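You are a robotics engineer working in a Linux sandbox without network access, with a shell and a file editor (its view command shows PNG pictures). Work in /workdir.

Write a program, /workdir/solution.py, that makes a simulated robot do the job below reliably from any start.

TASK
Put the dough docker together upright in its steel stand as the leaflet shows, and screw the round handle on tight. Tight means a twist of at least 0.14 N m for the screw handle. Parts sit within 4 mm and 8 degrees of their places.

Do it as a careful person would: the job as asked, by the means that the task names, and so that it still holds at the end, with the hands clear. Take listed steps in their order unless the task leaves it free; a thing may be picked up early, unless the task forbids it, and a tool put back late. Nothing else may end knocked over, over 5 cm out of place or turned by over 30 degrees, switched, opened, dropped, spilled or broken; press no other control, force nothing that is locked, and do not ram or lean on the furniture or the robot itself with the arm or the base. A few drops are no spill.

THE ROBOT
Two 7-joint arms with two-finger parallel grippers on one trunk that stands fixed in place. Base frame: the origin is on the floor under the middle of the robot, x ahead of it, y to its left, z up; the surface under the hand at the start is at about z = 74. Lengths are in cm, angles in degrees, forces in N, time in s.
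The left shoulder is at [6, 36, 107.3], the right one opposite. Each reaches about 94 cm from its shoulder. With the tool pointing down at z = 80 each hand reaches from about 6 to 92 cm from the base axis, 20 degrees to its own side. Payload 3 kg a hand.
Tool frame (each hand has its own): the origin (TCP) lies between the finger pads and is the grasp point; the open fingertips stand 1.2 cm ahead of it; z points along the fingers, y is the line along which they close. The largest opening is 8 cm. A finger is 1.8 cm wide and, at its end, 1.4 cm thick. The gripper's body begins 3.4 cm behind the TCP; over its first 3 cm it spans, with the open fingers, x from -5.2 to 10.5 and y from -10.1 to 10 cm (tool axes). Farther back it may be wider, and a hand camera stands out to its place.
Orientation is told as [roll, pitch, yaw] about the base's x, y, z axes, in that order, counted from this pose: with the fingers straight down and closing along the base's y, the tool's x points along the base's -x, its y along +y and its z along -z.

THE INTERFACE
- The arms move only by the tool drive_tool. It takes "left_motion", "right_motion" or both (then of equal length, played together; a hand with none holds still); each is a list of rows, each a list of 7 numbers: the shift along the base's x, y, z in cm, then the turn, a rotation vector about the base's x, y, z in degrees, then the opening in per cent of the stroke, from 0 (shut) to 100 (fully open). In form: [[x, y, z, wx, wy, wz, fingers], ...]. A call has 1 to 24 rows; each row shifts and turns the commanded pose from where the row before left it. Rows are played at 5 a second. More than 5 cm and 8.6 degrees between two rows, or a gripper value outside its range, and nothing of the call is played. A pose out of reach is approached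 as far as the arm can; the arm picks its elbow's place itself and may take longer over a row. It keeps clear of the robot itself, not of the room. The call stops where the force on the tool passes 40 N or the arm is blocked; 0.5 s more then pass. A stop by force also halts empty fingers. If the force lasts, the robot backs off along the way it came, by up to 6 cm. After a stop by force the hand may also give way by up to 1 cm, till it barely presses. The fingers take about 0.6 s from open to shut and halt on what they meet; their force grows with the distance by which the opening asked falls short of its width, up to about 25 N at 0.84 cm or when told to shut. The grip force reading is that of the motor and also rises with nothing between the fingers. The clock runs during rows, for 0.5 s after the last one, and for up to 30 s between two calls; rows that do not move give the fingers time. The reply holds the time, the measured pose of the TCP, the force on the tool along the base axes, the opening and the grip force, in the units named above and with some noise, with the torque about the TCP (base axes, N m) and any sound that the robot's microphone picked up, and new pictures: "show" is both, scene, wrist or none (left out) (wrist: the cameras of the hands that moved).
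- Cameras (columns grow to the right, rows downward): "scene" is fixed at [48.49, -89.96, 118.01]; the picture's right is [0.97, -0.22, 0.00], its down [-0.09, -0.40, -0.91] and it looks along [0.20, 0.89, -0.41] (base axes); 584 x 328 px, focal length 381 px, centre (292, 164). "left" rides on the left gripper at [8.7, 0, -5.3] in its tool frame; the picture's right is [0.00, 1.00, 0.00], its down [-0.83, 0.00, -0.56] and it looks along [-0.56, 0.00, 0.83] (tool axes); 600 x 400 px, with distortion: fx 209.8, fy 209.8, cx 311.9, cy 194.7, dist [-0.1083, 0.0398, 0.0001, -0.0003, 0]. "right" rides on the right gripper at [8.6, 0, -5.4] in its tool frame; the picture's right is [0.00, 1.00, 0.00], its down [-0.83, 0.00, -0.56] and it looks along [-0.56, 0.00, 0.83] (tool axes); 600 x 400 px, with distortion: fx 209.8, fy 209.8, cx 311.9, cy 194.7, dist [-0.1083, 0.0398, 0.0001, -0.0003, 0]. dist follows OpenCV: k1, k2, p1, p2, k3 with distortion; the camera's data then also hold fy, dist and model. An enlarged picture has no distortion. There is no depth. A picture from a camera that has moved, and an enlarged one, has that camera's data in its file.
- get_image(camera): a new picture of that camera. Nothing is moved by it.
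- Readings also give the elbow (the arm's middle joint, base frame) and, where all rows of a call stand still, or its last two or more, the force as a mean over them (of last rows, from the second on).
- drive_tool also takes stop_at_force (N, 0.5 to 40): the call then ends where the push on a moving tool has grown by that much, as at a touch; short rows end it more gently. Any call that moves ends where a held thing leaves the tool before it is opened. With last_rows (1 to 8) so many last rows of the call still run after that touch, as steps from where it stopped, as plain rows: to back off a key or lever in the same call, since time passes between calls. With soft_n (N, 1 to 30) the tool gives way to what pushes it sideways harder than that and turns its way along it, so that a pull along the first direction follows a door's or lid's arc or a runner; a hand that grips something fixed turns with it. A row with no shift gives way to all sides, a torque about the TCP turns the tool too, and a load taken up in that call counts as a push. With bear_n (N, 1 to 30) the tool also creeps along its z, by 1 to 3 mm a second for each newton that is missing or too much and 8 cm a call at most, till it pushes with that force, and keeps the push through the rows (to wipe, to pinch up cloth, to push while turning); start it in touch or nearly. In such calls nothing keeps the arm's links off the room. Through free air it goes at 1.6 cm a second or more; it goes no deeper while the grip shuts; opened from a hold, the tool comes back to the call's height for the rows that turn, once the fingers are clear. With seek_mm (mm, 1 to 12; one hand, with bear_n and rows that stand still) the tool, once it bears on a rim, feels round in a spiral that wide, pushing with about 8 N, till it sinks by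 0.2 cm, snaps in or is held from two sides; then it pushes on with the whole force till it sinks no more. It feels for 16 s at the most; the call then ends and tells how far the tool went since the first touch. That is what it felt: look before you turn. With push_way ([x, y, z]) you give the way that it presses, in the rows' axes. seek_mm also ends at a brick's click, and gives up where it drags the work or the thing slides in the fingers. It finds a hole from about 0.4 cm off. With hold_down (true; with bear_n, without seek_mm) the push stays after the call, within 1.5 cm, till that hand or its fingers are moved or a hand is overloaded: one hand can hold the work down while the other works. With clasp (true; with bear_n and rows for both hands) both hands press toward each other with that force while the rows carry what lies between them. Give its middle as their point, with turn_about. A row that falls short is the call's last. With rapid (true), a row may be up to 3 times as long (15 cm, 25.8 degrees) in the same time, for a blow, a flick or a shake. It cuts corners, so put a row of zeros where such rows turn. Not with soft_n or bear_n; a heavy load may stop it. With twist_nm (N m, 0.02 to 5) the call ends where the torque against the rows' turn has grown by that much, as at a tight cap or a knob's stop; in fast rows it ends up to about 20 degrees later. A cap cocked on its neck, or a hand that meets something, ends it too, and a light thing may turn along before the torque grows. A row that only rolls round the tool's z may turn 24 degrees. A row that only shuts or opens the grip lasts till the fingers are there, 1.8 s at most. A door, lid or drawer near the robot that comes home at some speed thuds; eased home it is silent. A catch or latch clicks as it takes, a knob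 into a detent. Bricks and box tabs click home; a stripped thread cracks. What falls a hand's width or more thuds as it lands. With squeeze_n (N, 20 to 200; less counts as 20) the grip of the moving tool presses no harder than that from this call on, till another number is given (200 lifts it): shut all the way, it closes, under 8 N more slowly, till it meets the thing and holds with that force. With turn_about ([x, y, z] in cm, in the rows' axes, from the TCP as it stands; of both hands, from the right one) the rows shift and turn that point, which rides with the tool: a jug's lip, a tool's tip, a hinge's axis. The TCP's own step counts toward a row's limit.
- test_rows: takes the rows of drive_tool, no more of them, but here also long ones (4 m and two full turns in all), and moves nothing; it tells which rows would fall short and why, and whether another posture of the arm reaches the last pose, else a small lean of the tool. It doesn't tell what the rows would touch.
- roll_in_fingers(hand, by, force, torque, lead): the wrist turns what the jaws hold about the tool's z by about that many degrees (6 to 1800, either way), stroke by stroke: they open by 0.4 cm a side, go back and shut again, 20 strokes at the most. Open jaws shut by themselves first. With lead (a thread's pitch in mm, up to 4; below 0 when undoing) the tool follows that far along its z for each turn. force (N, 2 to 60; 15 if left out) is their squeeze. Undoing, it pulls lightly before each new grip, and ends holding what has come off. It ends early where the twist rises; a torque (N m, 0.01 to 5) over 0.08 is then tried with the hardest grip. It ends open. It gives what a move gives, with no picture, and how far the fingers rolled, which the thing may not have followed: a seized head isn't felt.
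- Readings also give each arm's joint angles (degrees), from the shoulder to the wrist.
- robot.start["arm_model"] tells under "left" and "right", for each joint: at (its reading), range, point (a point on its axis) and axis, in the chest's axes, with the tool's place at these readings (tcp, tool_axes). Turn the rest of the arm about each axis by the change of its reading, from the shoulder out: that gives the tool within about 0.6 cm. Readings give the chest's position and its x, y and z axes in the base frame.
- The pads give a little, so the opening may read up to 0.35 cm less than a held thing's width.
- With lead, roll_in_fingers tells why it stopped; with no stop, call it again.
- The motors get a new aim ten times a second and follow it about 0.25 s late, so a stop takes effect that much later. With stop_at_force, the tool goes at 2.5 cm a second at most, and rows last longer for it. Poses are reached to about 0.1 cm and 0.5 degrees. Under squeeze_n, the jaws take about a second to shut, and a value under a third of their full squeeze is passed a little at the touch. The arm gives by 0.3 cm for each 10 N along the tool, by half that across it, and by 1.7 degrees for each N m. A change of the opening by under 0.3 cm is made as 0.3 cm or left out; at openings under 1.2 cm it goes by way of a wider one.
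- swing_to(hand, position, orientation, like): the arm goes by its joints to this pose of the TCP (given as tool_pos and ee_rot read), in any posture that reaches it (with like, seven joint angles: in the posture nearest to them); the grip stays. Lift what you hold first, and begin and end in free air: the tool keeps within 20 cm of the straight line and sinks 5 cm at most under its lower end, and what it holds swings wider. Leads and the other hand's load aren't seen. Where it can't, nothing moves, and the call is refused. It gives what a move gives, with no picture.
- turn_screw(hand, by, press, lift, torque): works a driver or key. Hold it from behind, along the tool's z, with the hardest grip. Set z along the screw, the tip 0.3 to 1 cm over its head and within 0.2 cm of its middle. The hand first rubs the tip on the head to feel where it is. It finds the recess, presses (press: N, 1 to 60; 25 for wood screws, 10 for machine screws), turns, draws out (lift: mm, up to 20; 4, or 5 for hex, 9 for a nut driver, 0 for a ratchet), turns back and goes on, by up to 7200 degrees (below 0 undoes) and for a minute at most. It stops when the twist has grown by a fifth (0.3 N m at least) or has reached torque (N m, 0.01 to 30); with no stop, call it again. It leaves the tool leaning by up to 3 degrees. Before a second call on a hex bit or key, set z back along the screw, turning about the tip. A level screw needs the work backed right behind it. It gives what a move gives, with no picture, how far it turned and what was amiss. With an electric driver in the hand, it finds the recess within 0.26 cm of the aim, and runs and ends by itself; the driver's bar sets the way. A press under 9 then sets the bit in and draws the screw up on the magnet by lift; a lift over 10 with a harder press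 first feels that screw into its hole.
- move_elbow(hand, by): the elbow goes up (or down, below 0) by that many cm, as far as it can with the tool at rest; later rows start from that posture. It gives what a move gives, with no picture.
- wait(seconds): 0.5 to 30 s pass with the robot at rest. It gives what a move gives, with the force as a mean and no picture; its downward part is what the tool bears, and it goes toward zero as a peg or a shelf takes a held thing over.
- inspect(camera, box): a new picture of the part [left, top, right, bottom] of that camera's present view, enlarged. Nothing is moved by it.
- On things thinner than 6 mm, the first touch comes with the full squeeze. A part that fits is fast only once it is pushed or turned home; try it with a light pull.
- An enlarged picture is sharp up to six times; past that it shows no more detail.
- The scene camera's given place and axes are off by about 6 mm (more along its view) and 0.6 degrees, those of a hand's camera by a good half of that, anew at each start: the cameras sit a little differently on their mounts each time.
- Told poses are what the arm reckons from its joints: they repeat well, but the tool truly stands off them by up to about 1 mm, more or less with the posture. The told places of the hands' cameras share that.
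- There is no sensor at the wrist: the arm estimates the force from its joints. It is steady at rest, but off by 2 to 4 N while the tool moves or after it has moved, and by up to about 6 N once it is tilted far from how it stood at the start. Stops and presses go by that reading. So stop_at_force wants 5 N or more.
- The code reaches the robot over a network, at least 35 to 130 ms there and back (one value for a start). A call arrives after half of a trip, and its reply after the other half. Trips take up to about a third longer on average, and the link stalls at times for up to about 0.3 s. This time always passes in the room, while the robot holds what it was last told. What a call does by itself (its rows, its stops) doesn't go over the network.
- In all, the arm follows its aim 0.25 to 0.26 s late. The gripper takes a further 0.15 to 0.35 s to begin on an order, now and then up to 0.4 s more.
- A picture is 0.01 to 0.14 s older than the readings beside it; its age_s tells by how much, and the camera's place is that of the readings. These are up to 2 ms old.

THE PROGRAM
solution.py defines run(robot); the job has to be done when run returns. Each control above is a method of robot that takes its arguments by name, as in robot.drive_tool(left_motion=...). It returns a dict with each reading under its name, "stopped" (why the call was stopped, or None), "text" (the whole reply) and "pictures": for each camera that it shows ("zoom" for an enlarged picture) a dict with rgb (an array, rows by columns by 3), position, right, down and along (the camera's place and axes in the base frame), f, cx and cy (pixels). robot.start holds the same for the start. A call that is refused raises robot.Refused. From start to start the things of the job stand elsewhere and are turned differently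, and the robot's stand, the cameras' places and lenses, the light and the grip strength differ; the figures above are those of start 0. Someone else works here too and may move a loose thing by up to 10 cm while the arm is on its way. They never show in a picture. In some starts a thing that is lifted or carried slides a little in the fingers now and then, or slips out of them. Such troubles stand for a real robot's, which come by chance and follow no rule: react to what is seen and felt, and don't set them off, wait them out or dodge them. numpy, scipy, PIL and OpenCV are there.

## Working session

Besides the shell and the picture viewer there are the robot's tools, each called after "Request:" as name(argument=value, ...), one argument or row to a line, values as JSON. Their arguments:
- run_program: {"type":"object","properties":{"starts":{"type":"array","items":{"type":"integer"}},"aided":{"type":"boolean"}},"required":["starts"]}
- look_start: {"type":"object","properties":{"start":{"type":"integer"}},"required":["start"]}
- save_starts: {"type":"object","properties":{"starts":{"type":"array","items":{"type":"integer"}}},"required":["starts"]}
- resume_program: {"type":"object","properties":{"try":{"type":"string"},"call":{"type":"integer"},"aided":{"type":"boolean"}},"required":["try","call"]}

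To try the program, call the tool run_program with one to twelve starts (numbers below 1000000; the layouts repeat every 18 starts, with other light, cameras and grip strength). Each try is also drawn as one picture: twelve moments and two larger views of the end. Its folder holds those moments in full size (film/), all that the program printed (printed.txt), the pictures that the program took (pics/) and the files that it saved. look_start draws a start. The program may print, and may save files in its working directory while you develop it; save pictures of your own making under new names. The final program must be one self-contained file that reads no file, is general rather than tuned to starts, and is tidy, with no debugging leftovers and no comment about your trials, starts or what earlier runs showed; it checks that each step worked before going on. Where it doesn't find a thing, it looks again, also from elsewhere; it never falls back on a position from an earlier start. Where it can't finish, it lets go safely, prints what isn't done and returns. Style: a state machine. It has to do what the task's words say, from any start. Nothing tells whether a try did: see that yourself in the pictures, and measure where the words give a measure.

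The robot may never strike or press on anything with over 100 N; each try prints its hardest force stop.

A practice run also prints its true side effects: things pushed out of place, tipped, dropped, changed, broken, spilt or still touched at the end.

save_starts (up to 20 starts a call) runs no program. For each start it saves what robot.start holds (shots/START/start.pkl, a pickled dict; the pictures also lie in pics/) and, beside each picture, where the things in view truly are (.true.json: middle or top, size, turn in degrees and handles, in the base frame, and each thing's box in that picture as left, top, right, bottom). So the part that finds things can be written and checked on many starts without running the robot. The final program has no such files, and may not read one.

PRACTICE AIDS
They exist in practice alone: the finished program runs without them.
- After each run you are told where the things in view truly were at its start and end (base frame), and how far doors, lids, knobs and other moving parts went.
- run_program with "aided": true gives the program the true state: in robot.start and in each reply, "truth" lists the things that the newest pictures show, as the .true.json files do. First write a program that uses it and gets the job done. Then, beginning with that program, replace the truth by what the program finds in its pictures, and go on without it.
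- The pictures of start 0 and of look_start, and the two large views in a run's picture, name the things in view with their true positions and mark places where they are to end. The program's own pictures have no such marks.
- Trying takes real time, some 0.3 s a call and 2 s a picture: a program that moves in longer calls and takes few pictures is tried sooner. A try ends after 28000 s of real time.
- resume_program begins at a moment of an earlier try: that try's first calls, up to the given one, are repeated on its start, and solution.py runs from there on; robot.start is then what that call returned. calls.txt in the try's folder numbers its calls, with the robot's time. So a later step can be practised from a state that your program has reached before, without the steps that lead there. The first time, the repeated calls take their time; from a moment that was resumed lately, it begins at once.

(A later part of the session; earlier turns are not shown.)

View /workdir/runs/002_start0/pics/001_zoom.png

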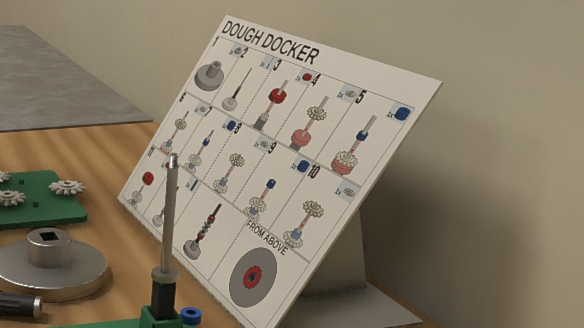

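View /workdir/runs/002_start0/pics/002_zoom.png

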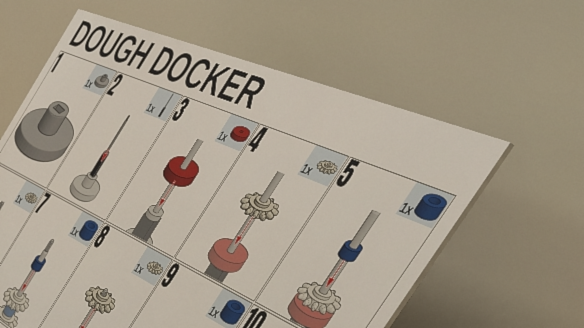

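View /workdir/runs/002_start0/pics/003_zoom.png

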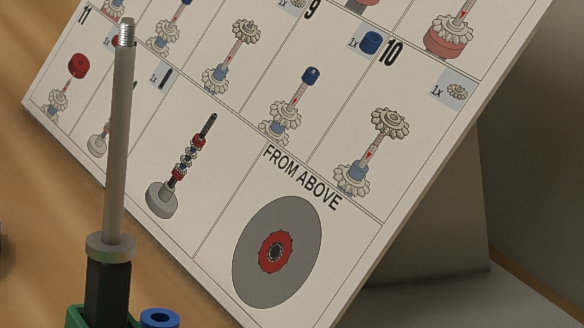

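View /workdir/runs/002_start0/film.png

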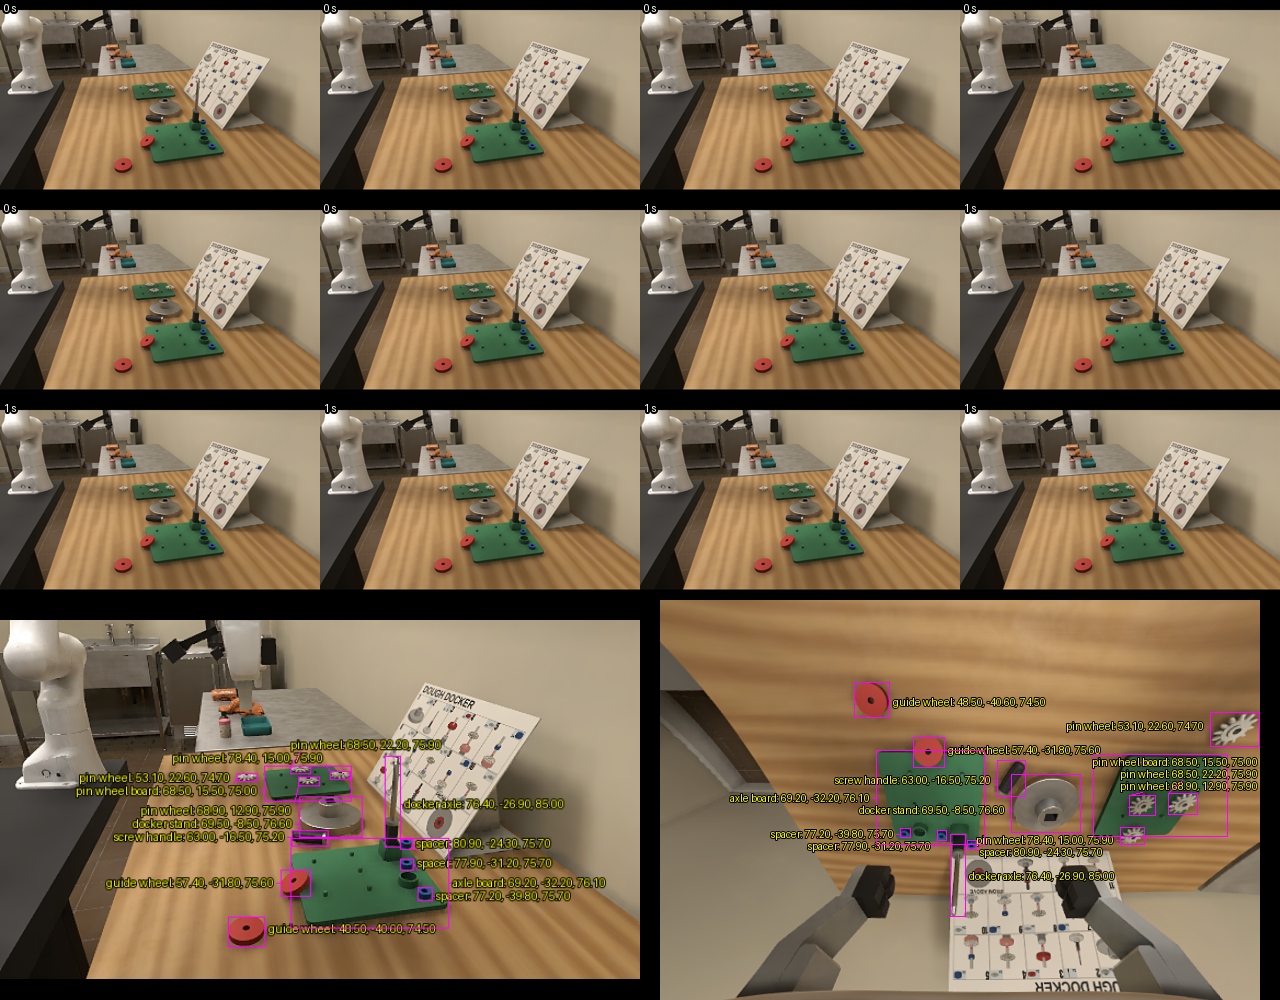

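```bash
cd /workdir; cat > mont.py <<'EOF'
import sys
from PIL import Image
out=sys.argv[1]; cols=int(sys.argv[2]); fs=sys.argv[3:]
ims=[Image.open(f).convert('RGB') for f in fs]
w=max(i.width for i in ims); h=max(i.height for i in ims)
rows=(len(ims)+cols-1)//cols
M=Image.new('RGB',(w*cols,h*rows))
for k,i in enumerate(ims): M.paste(i,((k%cols)*w,(k//cols)*h))
M.save(out)
EOF
python3 mont.py /tmp/m.png 2 runs/002_start0/pics/00[4-9]_zoom.png runs/002_start0/pics/010_zoom.png
python3 - <<'EOF'
import json,glob
for s in range(18):
    seen={}
    for c in ['scene','left','right']:
        for t in json.load(open(f'/workdir/shots/{s}/pics/000_{c}.true.json'))['things']:
            seen[(t['name'],tuple(t['centre']))]=t
    print('start',s,len(seen))
    for k in sorted(seen):
        t=seen[k]; print('   ',t['name'],t['centre'],t['size'],t['yaw'],t['tilt'])
EOF
```

```text
start 0 14
    axle board [69.2, -32.2, 76.1] [20.0, 23.0, 4.2] -92.0 0
    docker axle [76.4, -26.9, 85.0] [2.6, 2.6, 19.6] -92.0 0
    docker stand [69.5, -8.5, 76.6] [14.0, 14.0, 5.2] -90.0 0
    guide wheel [48.5, -40.6, 74.5] [5.2, 5.2, 1.0] -44.0 0
    guide wheel [57.4, -31.8, 75.6] [5.2, 5.2, 1.0] 12.0 26
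    pin wheel [53.1, 22.6, 74.7] [5.5, 5.5, 1.4] 158.0 0
    pin wheel [68.5, 22.2, 75.9] [5.5, 5.5, 1.4] 51.0 0
    pin wheel [68.9, 12.9, 75.9] [5.5, 5.5, 1.4] 16.0 0
    pin wheel [78.4, 15.0, 75.9] [5.5, 5.5, 1.4] 12.0 0
    pin wheel board [68.5, 15.5, 75.0] [20.0, 21.0, 2.0] -90.0 0
    screw handle [63.0, -16.5, 75.2] [2.5, 2.5, 7.0] -116.0 90
    spacer [77.2, -39.8, 75.7] [2.2, 2.2, 1.0] 6.0 0
    spacer [77.9, -31.2, 75.7] [2.2, 2.2, 1.0] 56.0 0
    spacer [80.9, -24.3, 75.7] [2.2, 2.2, 1.0] 114.0 0
start 1 15
    axle board [63.5, -27.5, 76.1] [20.0, 23.0, 4.2] -90.0 0
    docker axle [70.5, -22.0, 85.0] [2.6, 2.6, 19.6] -90.0 0
    docker leaflet [90.9, -8.2, 87.3] [42.0, 19.3, 26.5] -91.0 0
    docker stand [64.5, -3.5, 76.6] [14.0, 14.0, 5.2] -90.0 0
    guide wheel [53.4, -24.1, 75.7] [5.2, 5.2, 1.0] 81.0 0
    guide wheel [55.1, -36.3, 75.7] [5.2, 5.2, 1.0] 104.0 0
    pin wheel [48.3, 26.1, 74.7] [5.5, 5.5, 1.4] 23.0 0
    pin wheel [58.8, 10.9, 75.9] [5.5, 5.5, 1.4] -139.0 0
    pin wheel [64.1, 23.8, 75.9] [5.5, 5.5, 1.4] 146.0 0
    pin wheel [68.3, 10.7, 75.9] [5.5, 5.5, 1.4] 136.0 0
    pin wheel board [62.7, 19.8, 75.0] [20.0, 21.0, 2.0] -90.0 0
    screw handle [64.8, -29.5, 76.4] [2.5, 2.5, 7.0] -74.0 90
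    spacer [61.2, -16.8, 75.2] [2.2, 2.2, 1.0] -36.0 50
    spacer [61.7, -38.2, 75.1] [2.2, 2.2, 1.0] -164.0 52
    spacer [77.9, -33.9, 74.5] [2.2, 2.2, 1.0] 56.0 180
start 2 15
    axle board [63.5, -22.1, 76.1] [20.0, 23.0, 4.2] -89.0 0
    docker axle [70.4, -16.5, 85.0] [2.6, 2.6, 19.6] -89.0 0
    docker leaflet [90.6, -0.5, 87.3] [42.0, 19.3, 26.5] -89.0 0
    docker stand [64.5, 1.5, 76.6] [14.0, 14.0, 5.2] -90.0 0
    guide wheel [51.8, -27.7, 75.7] [5.2, 5.2, 1.0] 26.0 28
    guide wheel [56.7, -11.8, 75.6] [5.2, 5.2, 1.0] 81.0 27
    pin wheel [55.0, 35.0, 75.7] [5.5, 5.5, 1.4] -117.0 34
    pin wheel [61.4, 17.1, 75.9] [5.5, 5.5, 1.4] 155.0 0
    pin wheel [70.5, 30.9, 75.9] [5.5, 5.5, 1.4] 10.0 0
    pin wheel [72.4, 22.2, 75.9] [5.5, 5.5, 1.4] -49.0 0
    pin wheel board [62.9, 25.2, 75.0] [20.0, 21.0, 2.0] -84.0 0
    screw handle [72.3, -21.4, 76.4] [2.5, 2.5, 7.0] 119.0 90
    spacer [50.3, -17.8, 75.0] [2.2, 2.2, 1.0] 74.0 90
    spacer [63.6, -24.1, 75.7] [2.2, 2.2, 1.0] 166.0 0
    spacer [74.1, -13.1, 75.7] [2.2, 2.2, 1.0] 5.0 0
start 3 15
    axle board [68.8, -33.6, 76.1] [20.0, 23.0, 4.2] -92.0 0
    docker axle [75.9, -28.3, 85.0] [2.6, 2.6, 19.6] -92.0 0
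    docker leaflet [95.3, -11.2, 87.3] [42.0, 19.3, 26.5] -93.0 0
    docker stand [69.5, -8.5, 76.6] [14.0, 14.0, 5.2] -90.0 0
    guide wheel [59.5, -39.8, 75.7] [5.2, 5.2, 1.0] -165.0 0
    guide wheel [79.3, -42.0, 75.7] [5.2, 5.2, 1.0] 152.0 0
    pin wheel [64.8, 30.7, 74.7] [5.5, 5.5, 1.4] -124.0 0
    pin wheel [65.0, 10.2, 75.9] [5.5, 5.5, 1.4] -43.0 0
    pin wheel [71.3, 21.7, 75.9] [5.5, 5.5, 1.4] -89.0 0
    pin wheel [79.1, 11.5, 75.4] [5.5, 5.5, 1.4] -161.0 29
    pin wheel board [67.4, 17.1, 75.0] [20.0, 21.0, 2.0] -89.0 0
    screw handle [71.1, -33.2, 76.4] [2.5, 2.5, 7.0] 111.0 90
    spacer [64.4, -34.2, 75.7] [2.2, 2.2, 1.0] -101.0 0
    spacer [71.3, -38.7, 75.7] [2.2, 2.2, 1.0] -56.0 0
    spacer [80.0, -25.6, 75.7] [2.2, 2.2, 1.0] 25.0 0
start 4 15
    axle board [63.5, -27.5, 76.1] [20.0, 23.0, 4.2] -90.0 0
    docker axle [70.5, -22.0, 85.0] [2.6, 2.6, 19.6] -90.0 0
    docker leaflet [90.0, 1.8, 87.3] [42.0, 19.3, 26.5] -88.0 0
    docker stand [64.5, -3.5, 76.6] [14.0, 14.0, 5.2] -90.0 0
    guide wheel [45.5, -31.7, 74.5] [5.2, 5.2, 1.0] 164.0 0
    guide wheel [66.5, -37.2, 75.7] [5.2, 5.2, 1.0] -178.0 0
    pin wheel [48.3, 27.0, 74.7] [5.5, 5.5, 1.4] 89.0 0
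    pin wheel [57.5, 16.1, 75.9] [5.5, 5.5, 1.4] -81.0 0
    pin wheel [63.1, 30.4, 75.9] [5.5, 5.5, 1.4] -37.0 0
    pin wheel [74.0, 16.4, 75.9] [5.5, 5.5, 1.4] 159.0 0
    pin wheel board [62.6, 22.0, 75.0] [20.0, 21.0, 2.0] -81.0 0
    screw handle [59.8, -33.3, 76.4] [2.5, 2.5, 7.0] 36.0 90
    spacer [58.5, -22.8, 75.7] [2.2, 2.2, 1.0] 105.0 0
    spacer [65.4, -21.0, 75.7] [2.2, 2.2, 1.0] 59.0 0
    spacer [74.0, -35.5, 75.7] [2.2, 2.2, 1.0] -21.0 0
start 5 14
    axle board [63.5, -32.5, 76.1] [20.0, 23.0, 4.2] -90.0 0
    docker axle [70.5, -27.0, 85.0] [2.6, 2.6, 19.6] -90.0 0
    docker stand [64.5, -8.5, 76.6] [14.0, 14.0, 5.2] -90.0 0
    guide wheel [51.3, -24.8, 75.5] [5.2, 5.2, 1.0] -121.0 23
    guide wheel [52.6, -34.7, 75.7] [5.2, 5.2, 1.0] 115.0 0
    pin wheel [47.7, 18.2, 74.7] [5.5, 5.5, 1.4] 66.0 0
    pin wheel [56.7, 5.7, 75.9] [5.5, 5.5, 1.4] 8.0 0
    pin wheel [66.8, 23.0, 75.9] [5.5, 5.5, 1.4] -54.0 0
    pin wheel [73.0, 10.0, 75.9] [5.5, 5.5, 1.4] -180.0 0
    pin wheel board [63.5, 15.5, 75.0] [20.0, 21.0, 2.0] -90.0 0
    screw handle [54.9, -49.7, 75.2] [2.5, 2.5, 7.0] -131.0 90
    spacer [63.0, -38.7, 75.7] [2.2, 2.2, 1.0] -70.0 0
    spacer [67.4, -42.0, 75.7] [2.2, 2.2, 1.0] 51.0 0
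    spacer [74.7, -37.3, 75.7] [2.2, 2.2, 1.0] -151.0 0
start 6 14
    axle board [68.1, -28.1, 76.1] [20.0, 23.0, 4.2] -88.0 0
    docker axle [75.0, -22.4, 85.0] [2.6, 2.6, 19.6] -88.0 0
    docker stand [69.5, -3.5, 76.6] [14.0, 14.0, 5.2] -90.0 0
    guide wheel [56.9, -23.0, 75.7] [5.2, 5.2, 1.0] -13.0 0
    guide wheel [61.3, -36.3, 75.7] [5.2, 5.2, 1.0] -139.0 0
    pin wheel [63.8, 33.0, 75.0] [5.5, 5.5, 1.4] -51.0 17
    pin wheel [66.4, 13.3, 75.9] [5.5, 5.5, 1.4] 100.0 0
    pin wheel [76.8, 16.8, 75.9] [5.5, 5.5, 1.4] 176.0 0
    pin wheel [78.0, 29.0, 75.9] [5.5, 5.5, 1.4] -47.0 0
    pin wheel board [69.1, 21.5, 75.0] [20.0, 21.0, 2.0] -85.0 0
    screw handle [76.1, -36.7, 76.4] [2.5, 2.5, 7.0] 116.0 90
    spacer [64.3, -26.0, 75.7] [2.2, 2.2, 1.0] 150.0 0
    spacer [80.6, -25.3, 74.5] [2.2, 2.2, 1.0] 29.0 0
    spacer [81.0, -21.1, 74.5] [2.2, 2.2, 1.0] 81.0 0
start 7 14
    axle board [68.5, -27.5, 76.1] [20.0, 23.0, 4.2] -90.0 0
    docker axle [75.5, -22.0, 85.0] [2.6, 2.6, 19.6] -90.0 0
    docker stand [69.5, -3.5, 76.6] [14.0, 14.0, 5.2] -90.0 0
    guide wheel [61.8, -34.4, 75.7] [5.2, 5.2, 1.0] 8.0 0
    guide wheel [80.1, -37.7, 75.5] [5.2, 5.2, 1.0] 84.0 24
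    pin wheel [58.8, 31.7, 75.4] [5.5, 5.5, 1.4] -86.0 27
    pin wheel [60.6, 13.0, 75.9] [5.5, 5.5, 1.4] -94.0 0
    pin wheel [74.2, 27.4, 75.9] [5.5, 5.5, 1.4] -19.0 0
    pin wheel [77.9, 9.3, 75.4] [5.5, 5.5, 1.4] -34.0 27
    pin wheel board [68.5, 20.5, 75.0] [20.0, 21.0, 2.0] -90.0 0
    screw handle [67.6, -29.2, 76.4] [2.5, 2.5, 7.0] -70.0 90
    spacer [55.9, -29.0, 75.0] [2.2, 2.2, 1.0] 159.0 37
    spacer [61.1, -26.8, 75.7] [2.2, 2.2, 1.0] -106.0 0
    spacer [79.6, -20.8, 75.7] [2.2, 2.2, 1.0] 176.0 0
start 8 14
    axle board [63.5, -32.5, 76.1] [20.0, 23.0, 4.2] -90.0 0
    docker axle [70.5, -27.0, 85.0] [2.6, 2.6, 19.6] -90.0 0
    docker stand [64.5, -8.5, 76.6] [14.0, 14.0, 5.2] -90.0 0
    guide wheel [51.4, -38.9, 75.5] [5.2, 5.2, 1.0] 45.0 24
    guide wheel [60.4, -23.1, 75.7] [5.2, 5.2, 1.0] 174.0 0
    pin wheel [54.8, 23.9, 75.9] [5.5, 5.5, 1.4] -76.0 0
    pin wheel [56.9, 9.3, 75.9] [5.5, 5.5, 1.4] -85.0 0
    pin wheel [67.8, 26.2, 75.5] [5.5, 5.5, 1.4] 179.0 30
    pin wheel [70.4, 10.5, 75.9] [5.5, 5.5, 1.4] 135.0 0
    pin wheel board [62.4, 14.8, 75.0] [20.0, 21.0, 2.0] -85.0 0
    screw handle [58.9, -33.6, 76.4] [2.5, 2.5, 7.0] -152.0 90
    spacer [52.4, -31.8, 75.7] [2.2, 2.2, 1.0] 53.0 0
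    spacer [66.0, -42.1, 75.7] [2.2, 2.2, 1.0] 28.0 0
    spacer [66.0, -31.4, 75.7] [2.2, 2.2, 1.0] -90.0 0
start 9 15
    axle board [68.0, -28.0, 76.1] [20.0, 23.0, 4.2] -91.0 0
    docker axle [75.1, -22.6, 85.0] [2.6, 2.6, 19.6] -91.0 0
    docker leaflet [95.0, -1.8, 87.3] [42.0, 19.3, 26.5] -92.0 0
    docker stand [69.5, -3.5, 76.6] [14.0, 14.0, 5.2] -90.0 0
    guide wheel [57.6, -24.7, 75.7] [5.2, 5.2, 1.0] -110.0 0
    guide wheel [61.0, -36.3, 75.7] [5.2, 5.2, 1.0] 149.0 0
    pin wheel [60.2, 14.4, 75.9] [5.5, 5.5, 1.4] -67.0 0
    pin wheel [63.8, 28.1, 75.9] [5.5, 5.5, 1.4] -69.0 0
    pin wheel [72.3, 10.3, 75.1] [5.5, 5.5, 1.4] -100.0 20
    pin wheel [79.8, 31.7, 75.1] [5.5, 5.5, 1.4] -89.0 19
    pin wheel board [69.1, 21.5, 75.0] [20.0, 21.0, 2.0] -81.0 0
    screw handle [78.1, -31.3, 76.4] [2.5, 2.5, 7.0] -107.0 90
    spacer [64.0, -28.0, 75.7] [2.2, 2.2, 1.0] -24.0 0
    spacer [70.7, -35.7, 75.7] [2.2, 2.2, 1.0] -108.0 0
    spacer [75.4, -16.9, 74.5] [2.2, 2.2, 1.0] -148.0 0
start 10 15
    axle board [63.5, -32.5, 76.1] [20.0, 23.0, 4.2] -90.0 0
    docker axle [70.5, -27.0, 85.0] [2.6, 2.6, 19.6] -90.0 0
    docker leaflet [90.0, -8.5, 87.3] [42.0, 19.3, 26.5] -90.0 0
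    docker stand [64.5, -8.5, 76.6] [14.0, 14.0, 5.2] -90.0 0
    guide wheel [43.0, -40.2, 74.5] [5.2, 5.2, 1.0] 147.0 0
    guide wheel [54.6, -22.8, 75.7] [5.2, 5.2, 1.0] -108.0 0
    pin wheel [55.0, 27.0, 75.1] [5.5, 5.5, 1.4] -32.0 20
    pin wheel [58.3, 6.3, 75.9] [5.5, 5.5, 1.4] 11.0 0
    pin wheel [68.5, 22.6, 75.9] [5.5, 5.5, 1.4] -128.0 0
    pin wheel [69.0, 7.2, 75.9] [5.5, 5.5, 1.4] 154.0 0
    pin wheel board [63.5, 15.5, 75.0] [20.0, 21.0, 2.0] -90.0 0
    screw handle [63.1, -40.7, 76.4] [2.5, 2.5, 7.0] 53.0 91
    spacer [55.5, -30.2, 75.7] [2.2, 2.2, 1.0] -121.0 0
    spacer [74.9, -32.6, 75.7] [2.2, 2.2, 1.0] 10.0 0
    spacer [75.8, -39.4, 75.1] [2.2, 2.2, 1.0] -145.0 49
start 11 14
    axle board [68.5, -27.5, 76.1] [20.0, 23.0, 4.2] -90.0 0
    docker axle [75.5, -22.0, 85.0] [2.6, 2.6, 19.6] -90.0 0
    docker stand [69.5, -3.5, 76.6] [14.0, 14.0, 5.2] -90.0 0
    guide wheel [56.6, -34.8, 75.6] [5.2, 5.2, 1.0] 17.0 27
    guide wheel [78.2, -34.7, 75.7] [5.2, 5.2, 1.0] -43.0 0
    pin wheel [51.2, 19.4, 74.7] [5.5, 5.5, 1.4] 156.0 0
    pin wheel [71.2, 30.1, 75.9] [5.5, 5.5, 1.4] 141.0 0
    pin wheel [71.3, 10.0, 75.5] [5.5, 5.5, 1.4] 39.0 29
    pin wheel [80.3, 28.8, 75.5] [5.5, 5.5, 1.4] 9.0 29
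    pin wheel board [69.4, 20.9, 75.0] [20.0, 21.0, 2.0] -85.0 0
    screw handle [70.1, -46.3, 75.2] [2.5, 2.5, 7.0] -87.0 90
    spacer [70.6, -18.1, 75.7] [2.2, 2.2, 1.0] 16.0 0
    spacer [75.2, -27.1, 75.7] [2.2, 2.2, 1.0] 13.0 0
    spacer [83.3, -20.9, 74.5] [2.2, 2.2, 1.0] -115.0 180
start 12 14
    axle board [72.3, -12.7, 76.1] [20.0, 23.0, 4.2] -85.0 0
    docker axle [78.8, -6.6, 85.0] [2.6, 2.6, 19.6] -85.0 0
    docker stand [74.5, 11.5, 76.6] [14.0, 14.0, 5.2] -90.0 0
    guide wheel [61.2, -22.9, 75.5] [5.2, 5.2, 1.0] 82.0 25
    guide wheel [84.8, -21.8, 75.5] [5.2, 5.2, 1.0] -27.0 24
    pin wheel [62.3, 27.0, 75.9] [5.5, 5.5, 1.4] -123.0 0
    pin wheel [64.6, 41.9, 75.9] [5.5, 5.5, 1.4] 75.0 0
    pin wheel [80.9, 43.6, 75.9] [5.5, 5.5, 1.4] 138.0 0
    pin wheel [82.6, 34.4, 75.9] [5.5, 5.5, 1.4] -119.0 0
    pin wheel board [72.8, 35.1, 75.0] [20.0, 21.0, 2.0] -91.0 0
    screw handle [72.4, -9.1, 76.4] [2.5, 2.5, 7.0] 58.0 90
    spacer [73.6, -22.5, 75.7] [2.2, 2.2, 1.0] 19.0 0
    spacer [78.9, 1.1, 74.5] [2.2, 2.2, 1.0] 125.0 180
    spacer [85.0, -9.1, 75.0] [2.2, 2.2, 1.0] -94.0 90
start 13 15
    axle board [63.5, -22.5, 76.1] [20.0, 23.0, 4.2] -90.0 0
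    docker axle [70.5, -17.0, 85.0] [2.6, 2.6, 19.6] -90.0 0
    docker leaflet [90.0, 1.5, 87.3] [42.0, 19.3, 26.5] -90.0 0
    docker stand [64.5, 1.5, 76.6] [14.0, 14.0, 5.2] -90.0 0
    guide wheel [51.3, -34.7, 75.1] [5.2, 5.2, 1.0] 121.0 14
    guide wheel [57.3, -19.2, 75.7] [5.2, 5.2, 1.0] 25.0 0
    pin wheel [48.5, 35.4, 74.7] [5.5, 5.5, 1.4] -145.0 0
    pin wheel [55.7, 18.2, 75.9] [5.5, 5.5, 1.4] 98.0 0
    pin wheel [68.1, 36.6, 75.4] [5.5, 5.5, 1.4] -158.0 28
    pin wheel [72.2, 27.0, 75.9] [5.5, 5.5, 1.4] 8.0 0
    pin wheel board [62.1, 25.7, 75.0] [20.0, 21.0, 2.0] -91.0 0
    screw handle [66.4, -15.7, 76.4] [2.5, 2.5, 7.0] -31.0 90
    spacer [63.6, -31.9, 75.7] [2.2, 2.2, 1.0] 35.0 0
    spacer [64.8, -20.1, 75.7] [2.2, 2.2, 1.0] 179.0 0
    spacer [71.6, -33.8, 75.0] [2.2, 2.2, 1.0] 179.0 90
start 14 15
    axle board [67.3, -27.1, 76.1] [20.0, 23.0, 4.2] -85.0 0
    docker axle [73.8, -21.0, 85.0] [2.6, 2.6, 19.6] -85.0 0
    docker leaflet [95.0, -3.5, 87.3] [42.0, 19.3, 26.5] -90.0 0
    docker stand [69.5, -3.5, 76.6] [14.0, 14.0, 5.2] -90.0 0
    guide wheel [58.8, -17.2, 75.5] [5.2, 5.2, 1.0] 175.0 24
    guide wheel [60.2, -36.3, 75.7] [5.2, 5.2, 1.0] -106.0 0
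    pin wheel [52.8, 24.7, 74.7] [5.5, 5.5, 1.4] 121.0 0
    pin wheel [59.8, 16.0, 75.9] [5.5, 5.5, 1.4] -178.0 0
    pin wheel [70.2, 12.6, 75.9] [5.5, 5.5, 1.4] 149.0 0
    pin wheel [75.8, 31.3, 75.5] [5.5, 5.5, 1.4] 32.0 31
    pin wheel board [68.5, 20.5, 75.0] [20.0, 21.0, 2.0] -90.0 0
    screw handle [71.0, -26.6, 76.4] [2.5, 2.5, 7.0] 91.0 90
    spacer [67.7, -33.6, 75.7] [2.2, 2.2, 1.0] -134.0 0
    spacer [77.7, -35.2, 75.7] [2.2, 2.2, 1.0] 47.0 0
    spacer [78.6, -27.1, 75.7] [2.2, 2.2, 1.0] 139.0 0
start 15 15
    axle board [63.5, -27.5, 76.1] [20.0, 23.0, 4.2] -90.0 0
    docker axle [70.5, -22.0, 85.0] [2.6, 2.6, 19.6] -90.0 0
    docker leaflet [89.9, -5.4, 87.3] [42.0, 19.3, 26.5] -87.0 0
    docker stand [64.5, -3.5, 76.6] [14.0, 14.0, 5.2] -90.0 0
    guide wheel [51.6, -19.1, 75.6] [5.2, 5.2, 1.0] 50.0 26
    guide wheel [52.5, -33.7, 75.7] [5.2, 5.2, 1.0] 45.0 0
    pin wheel [48.3, 24.5, 74.7] [5.5, 5.5, 1.4] 17.0 0
    pin wheel [59.6, 11.0, 75.9] [5.5, 5.5, 1.4] -128.0 0
    pin wheel [71.0, 24.0, 75.9] [5.5, 5.5, 1.4] -123.0 0
    pin wheel [73.6, 9.8, 75.6] [5.5, 5.5, 1.4] -158.0 32
    pin wheel board [63.5, 20.5, 75.0] [20.0, 21.0, 2.0] -90.0 0
    screw handle [68.5, -12.0, 75.2] [2.5, 2.5, 7.0] -91.0 90
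    spacer [67.9, -26.5, 75.7] [2.2, 2.2, 1.0] -101.0 0
    spacer [69.1, -34.9, 75.7] [2.2, 2.2, 1.0] 78.0 0
    spacer [73.2, -39.0, 75.0] [2.2, 2.2, 1.0] -3.0 90
start 16 14
    axle board [63.5, -32.5, 76.1] [20.0, 23.0, 4.2] -90.0 0
    docker axle [70.5, -27.0, 85.0] [2.6, 2.6, 19.6] -90.0 0
    docker stand [64.5, -8.5, 76.6] [14.0, 14.0, 5.2] -90.0 0
    guide wheel [51.2, -30.9, 75.4] [5.2, 5.2, 1.0] -125.0 21
    guide wheel [51.4, -42.5, 75.5] [5.2, 5.2, 1.0] 175.0 23
    pin wheel [49.4, 23.9, 74.7] [5.5, 5.5, 1.4] 81.0 0
    pin wheel [57.0, 12.6, 75.9] [5.5, 5.5, 1.4] -93.0 0
    pin wheel [67.5, 23.7, 75.9] [5.5, 5.5, 1.4] 83.0 0
    pin wheel [73.2, 16.4, 75.9] [5.5, 5.5, 1.4] 91.0 0
    pin wheel board [64.8, 15.1, 75.0] [20.0, 21.0, 2.0] -90.0 0
    screw handle [72.9, -33.0, 76.4] [2.5, 2.5, 7.0] -101.0 91
    spacer [60.6, -43.3, 75.1] [2.2, 2.2, 1.0] 9.0 50
    spacer [65.2, -40.7, 75.7] [2.2, 2.2, 1.0] -79.0 0
    spacer [76.2, -22.8, 75.0] [2.2, 2.2, 1.0] 96.0 90
start 17 14
    axle board [63.1, -17.1, 76.1] [20.0, 23.0, 4.2] -90.0 0
    docker axle [70.2, -11.6, 85.0] [2.6, 2.6, 19.6] -90.0 0
    docker stand [64.5, 6.5, 76.6] [14.0, 14.0, 5.2] -90.0 0
    guide wheel [52.2, -11.9, 75.7] [5.2, 5.2, 1.0] -94.0 0
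    guide wheel [58.7, -31.9, 74.5] [5.2, 5.2, 1.0] -174.0 0
    pin wheel [52.7, 27.7, 75.1] [5.5, 5.5, 1.4] -105.0 20
    pin wheel [55.5, 35.7, 75.9] [5.5, 5.5, 1.4] 106.0 0
    pin wheel [66.0, 38.5, 75.9] [5.5, 5.5, 1.4] 102.0 0
    pin wheel [71.9, 23.9, 75.9] [5.5, 5.5, 1.4] -155.0 0
    pin wheel board [64.7, 32.2, 75.0] [20.0, 21.0, 2.0] -90.0 0
    screw handle [73.9, -20.8, 76.4] [2.5, 2.5, 7.0] -7.0 90
    spacer [64.7, -28.3, 74.5] [2.2, 2.2, 1.0] 179.0 0
    spacer [66.7, -24.1, 75.7] [2.2, 2.2, 1.0] 86.0 0
    spacer [71.5, -26.9, 75.7] [2.2, 2.2, 1.0] 89.0 0
```

View /tmp/m.png

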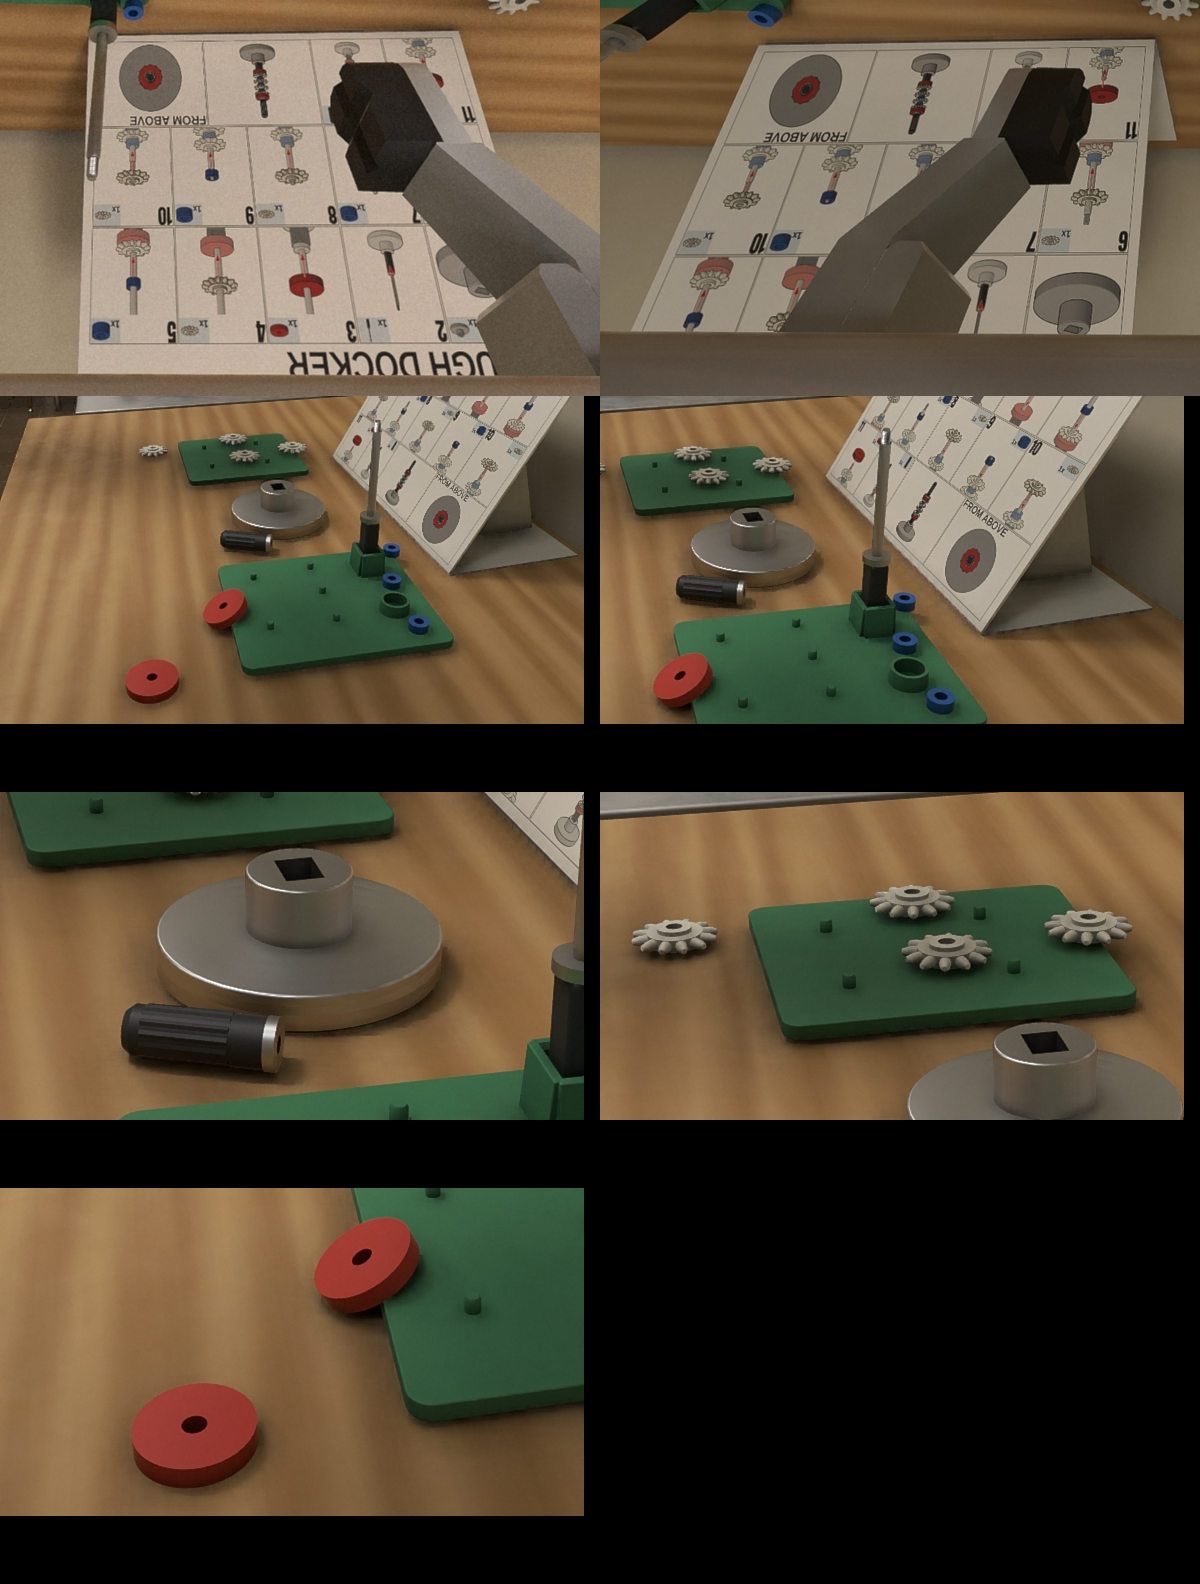

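```bash
cd /workdir; python3 - <<'EOF'
import pickle
from PIL import Image
for s in range(18):
    d=pickle.load(open(f'shots/{s}/start.pkl','rb'))
    for c in d['pictures']:
        Image.fromarray(d['pictures'][c]['rgb']).save(f'/tmp/s{s:02d}_{c}.png')
    p=d['pictures']
    print(s,d['left_tool_pos'],d['left_ee_rot'],d['right_tool_pos'],d['right_ee_rot'],d['chest position'],p['scene']['position'],p['scene']['along'],p['scene']['f'],p['left']['f'],p['left']['cx'],p['left']['cy'],p['left']['dist'],p['right']['f'],p['right']['cx'])
EOF
python3 mont.py /tmp/m.png 3 /tmp/s0[0-8]_scene.png; python3 mont.py /tmp/m2.png 3 /tmp/s09_scene.png /tmp/s1[0-7]_scene.png
```

```text
0 [57.48, 22.84, 101.49] [-0.1, -0.1, 0.1] [51.53, -23.82, 105.75] [0.0, 0.0, 0.0] [0.01, 0.01, 107.32] [ 48.49 -89.96 118.01] [ 0.2027  0.8889 -0.4108] 380.6 209.8 311.9 194.7 [-1.083e-01  3.980e-02  1.000e-04 -3.000e-04  0.000e+00] 209.8 311.9
1 [44.93, 25.06, 105.57] [0.0, 0.0, 0.0] [65.18, -18.35, 107.85] [0.0, 0.0, 0.0] [0.01, 0.01, 107.3] [ 23.45 109.22 113.59] [ 0.2958 -0.9276 -0.2282] 450.6 209.8 311.9 194.7 [-1.083e-01  3.980e-02  1.000e-04 -3.000e-04  0.000e+00] 209.8 311.9
2 [46.44, 26.03, 99.27] [0.0, 0.0, 0.0] [64.65, -18.52, 101.32] [0.0, 0.0, 0.0] [-0.01, -0.01, 107.32] [ 31.47 -70.45 117.55] [ 0.3476  0.8466 -0.403 ] 391.3 209.8 311.9 194.7 [-1.083e-01  3.980e-02  1.000e-04 -3.000e-04  0.000e+00] 209.8 311.9
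3 [54.25, 21.79, 103.98] [0.0, 0.0, 0.0] [60.44, -22.78, 100.92] [0.0, 0.0, 0.1] [0.01, 0.02, 107.31] [  5.04  59.59 122.17] [ 0.6507 -0.6519 -0.3895] 450.0 209.8 311.9 194.7 [-1.083e-01  3.980e-02  1.000e-04 -3.000e-04  0.000e+00] 209.8 311.9
4 [44.26, 26.08, 98.67] [0.0, 0.0, 0.0] [54.57, -14.11, 105.54] [0.0, 0.0, 0.0] [-0.03, 0.02, 107.3] [ 35.58 -85.49 109.03] [ 0.2919  0.9157 -0.2763] 431.9 209.8 311.9 194.7 [-1.083e-01  3.980e-02  1.000e-04 -3.000e-04  0.000e+00] 209.8 311.9
5 [57.7, 17.88, 108.0] [0.0, 0.0, 0.0] [53.13, -26.33, 108.83] [0.0, 0.0, 0.0] [0.01, 0.0, 107.31] [ 12.41 -88.26 107.76] [ 0.4993  0.8269 -0.2586] 442.1 209.8 311.9 194.7 [-1.083e-01  3.980e-02  1.000e-04 -3.000e-04  0.000e+00] 209.8 311.9
6 [53.56, 27.67, 106.29] [0.0, 0.0, 0.0] [51.13, -14.15, 107.94] [0.0, 0.0, 0.0] [0.01, -0.0, 107.3] [ 31.15  79.31 107.12] [ 0.4251 -0.868  -0.2566] 450.6 209.8 311.9 194.7 [-1.083e-01  3.980e-02  1.000e-04 -3.000e-04  0.000e+00] 209.8 311.9
7 [49.06, 20.26, 99.65] [0.0, 0.1, -0.2] [50.68, -19.24, 105.07] [0.0, 0.0, 0.0] [0.01, -0.01, 107.33] [  26.27 -118.89  126.68] [ 0.3126  0.8956 -0.3164] 450.6 209.8 311.9 194.7 [-1.083e-01  3.980e-02  1.000e-04 -3.000e-04  0.000e+00] 209.8 311.9
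8 [53.16, 20.17, 99.73] [0.0, 0.0, 0.1] [57.66, -29.85, 103.88] [0.0, 0.0, 0.0] [0.02, 0.01, 107.29] [  5.35 -71.19 118.78] [ 0.5995  0.7012 -0.3859] 426.8 209.8 311.9 194.7 [-1.083e-01  3.980e-02  1.000e-04 -3.000e-04  0.000e+00] 209.8 311.9
9 [59.16, 29.46, 98.73] [0.0, 0.0, 0.0] [63.25, -19.04, 101.6] [0.0, 0.1, 0.1] [0.02, -0.0, 107.29] [  9.53  64.44 118.4 ] [ 0.6604 -0.6678 -0.3435] 450.6 209.8 311.9 194.7 [-1.083e-01  3.980e-02  1.000e-04 -3.000e-04  0.000e+00] 209.8 311.9
10 [55.63, 26.02, 109.49] [0.0, 0.0, 0.0] [59.54, -32.87, 99.53] [0.0, 0.0, -0.1] [-0.01, -0.01, 107.29] [ 16.16 -75.83 127.48] [ 0.4815  0.7149 -0.5071] 345.8 209.8 311.9 194.7 [-1.083e-01  3.980e-02  1.000e-04 -3.000e-04  0.000e+00] 209.8 311.9
11 [50.25, 23.83, 105.25] [0.0, 0.0, 0.2] [63.73, -27.3, 106.66] [0.0, 0.0, 0.0] [0.0, 0.0, 107.29] [ 24.51 -78.25 127.92] [ 0.4604  0.7423 -0.4868] 407.8 209.8 311.9 194.7 [-1.083e-01  3.980e-02  1.000e-04 -3.000e-04  0.000e+00] 209.8 311.9
12 [41.52, 34.03, 99.16] [-0.1, 0.0, 0.1] [52.72, -1.68, 106.62] [-0.1, 0.0, 0.1] [-0.02, 0.01, 107.29] [ 39.75 -74.59 110.73] [ 0.3355  0.8986 -0.2829] 450.6 209.8 311.9 194.7 [-1.083e-01  3.980e-02  1.000e-04 -3.000e-04  0.000e+00] 209.8 311.9
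13 [46.15, 30.24, 104.07] [-0.1, 0.0, 0.1] [57.81, -17.9, 100.47] [0.0, 0.1, -0.1] [0.01, -0.01, 107.3] [ 13.3  -74.57 107.81] [ 0.5152  0.8136 -0.2694] 442.5 209.8 311.9 194.7 [-1.083e-01  3.980e-02  1.000e-04 -3.000e-04  0.000e+00] 209.8 311.9
14 [62.66, 28.69, 100.86] [0.0, 0.0, 0.0] [64.83, -15.95, 106.18] [0.0, 0.0, 0.0] [-0.01, 0.0, 107.3] [  32.44 -119.42  114.33] [ 0.2484  0.9403 -0.2325] 450.6 209.8 311.9 194.7 [-1.083e-01  3.980e-02  1.000e-04 -3.000e-04  0.000e+00] 209.8 311.9
15 [50.78, 27.06, 103.67] [0.0, 0.1, 0.1] [55.55, -19.91, 103.16] [0.0, 0.1, -0.1] [0.01, -0.01, 107.28] [  7.72  61.38 109.97] [ 0.6356 -0.713  -0.2961] 417.2 209.8 311.9 194.7 [-1.083e-01  3.980e-02  1.000e-04 -3.000e-04  0.000e+00] 209.8 311.9
16 [47.9, 26.63, 100.46] [0.0, -0.1, 0.1] [48.03, -21.39, 104.6] [0.0, 0.1, 0.1] [-0.02, -0.01, 107.29] [  10.73 -119.52  110.59] [ 0.3882  0.901  -0.1938] 450.6 209.8 311.9 194.7 [-1.083e-01  3.980e-02  1.000e-04 -3.000e-04  0.000e+00] 209.8 311.9
17 [48.8, 30.89, 105.28] [0.0, 0.0, 0.0] [47.89, -7.85, 105.5] [0.0, -0.1, 0.0] [-0.01, -0.0, 107.28] [  7.33 -64.82 117.51] [ 0.5379  0.7544 -0.3764] 450.6 209.8 311.9 194.7 [-1.083e-01  3.980e-02  1.000e-04 -3.000e-04  0.000e+00] 209.8 311.9
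```

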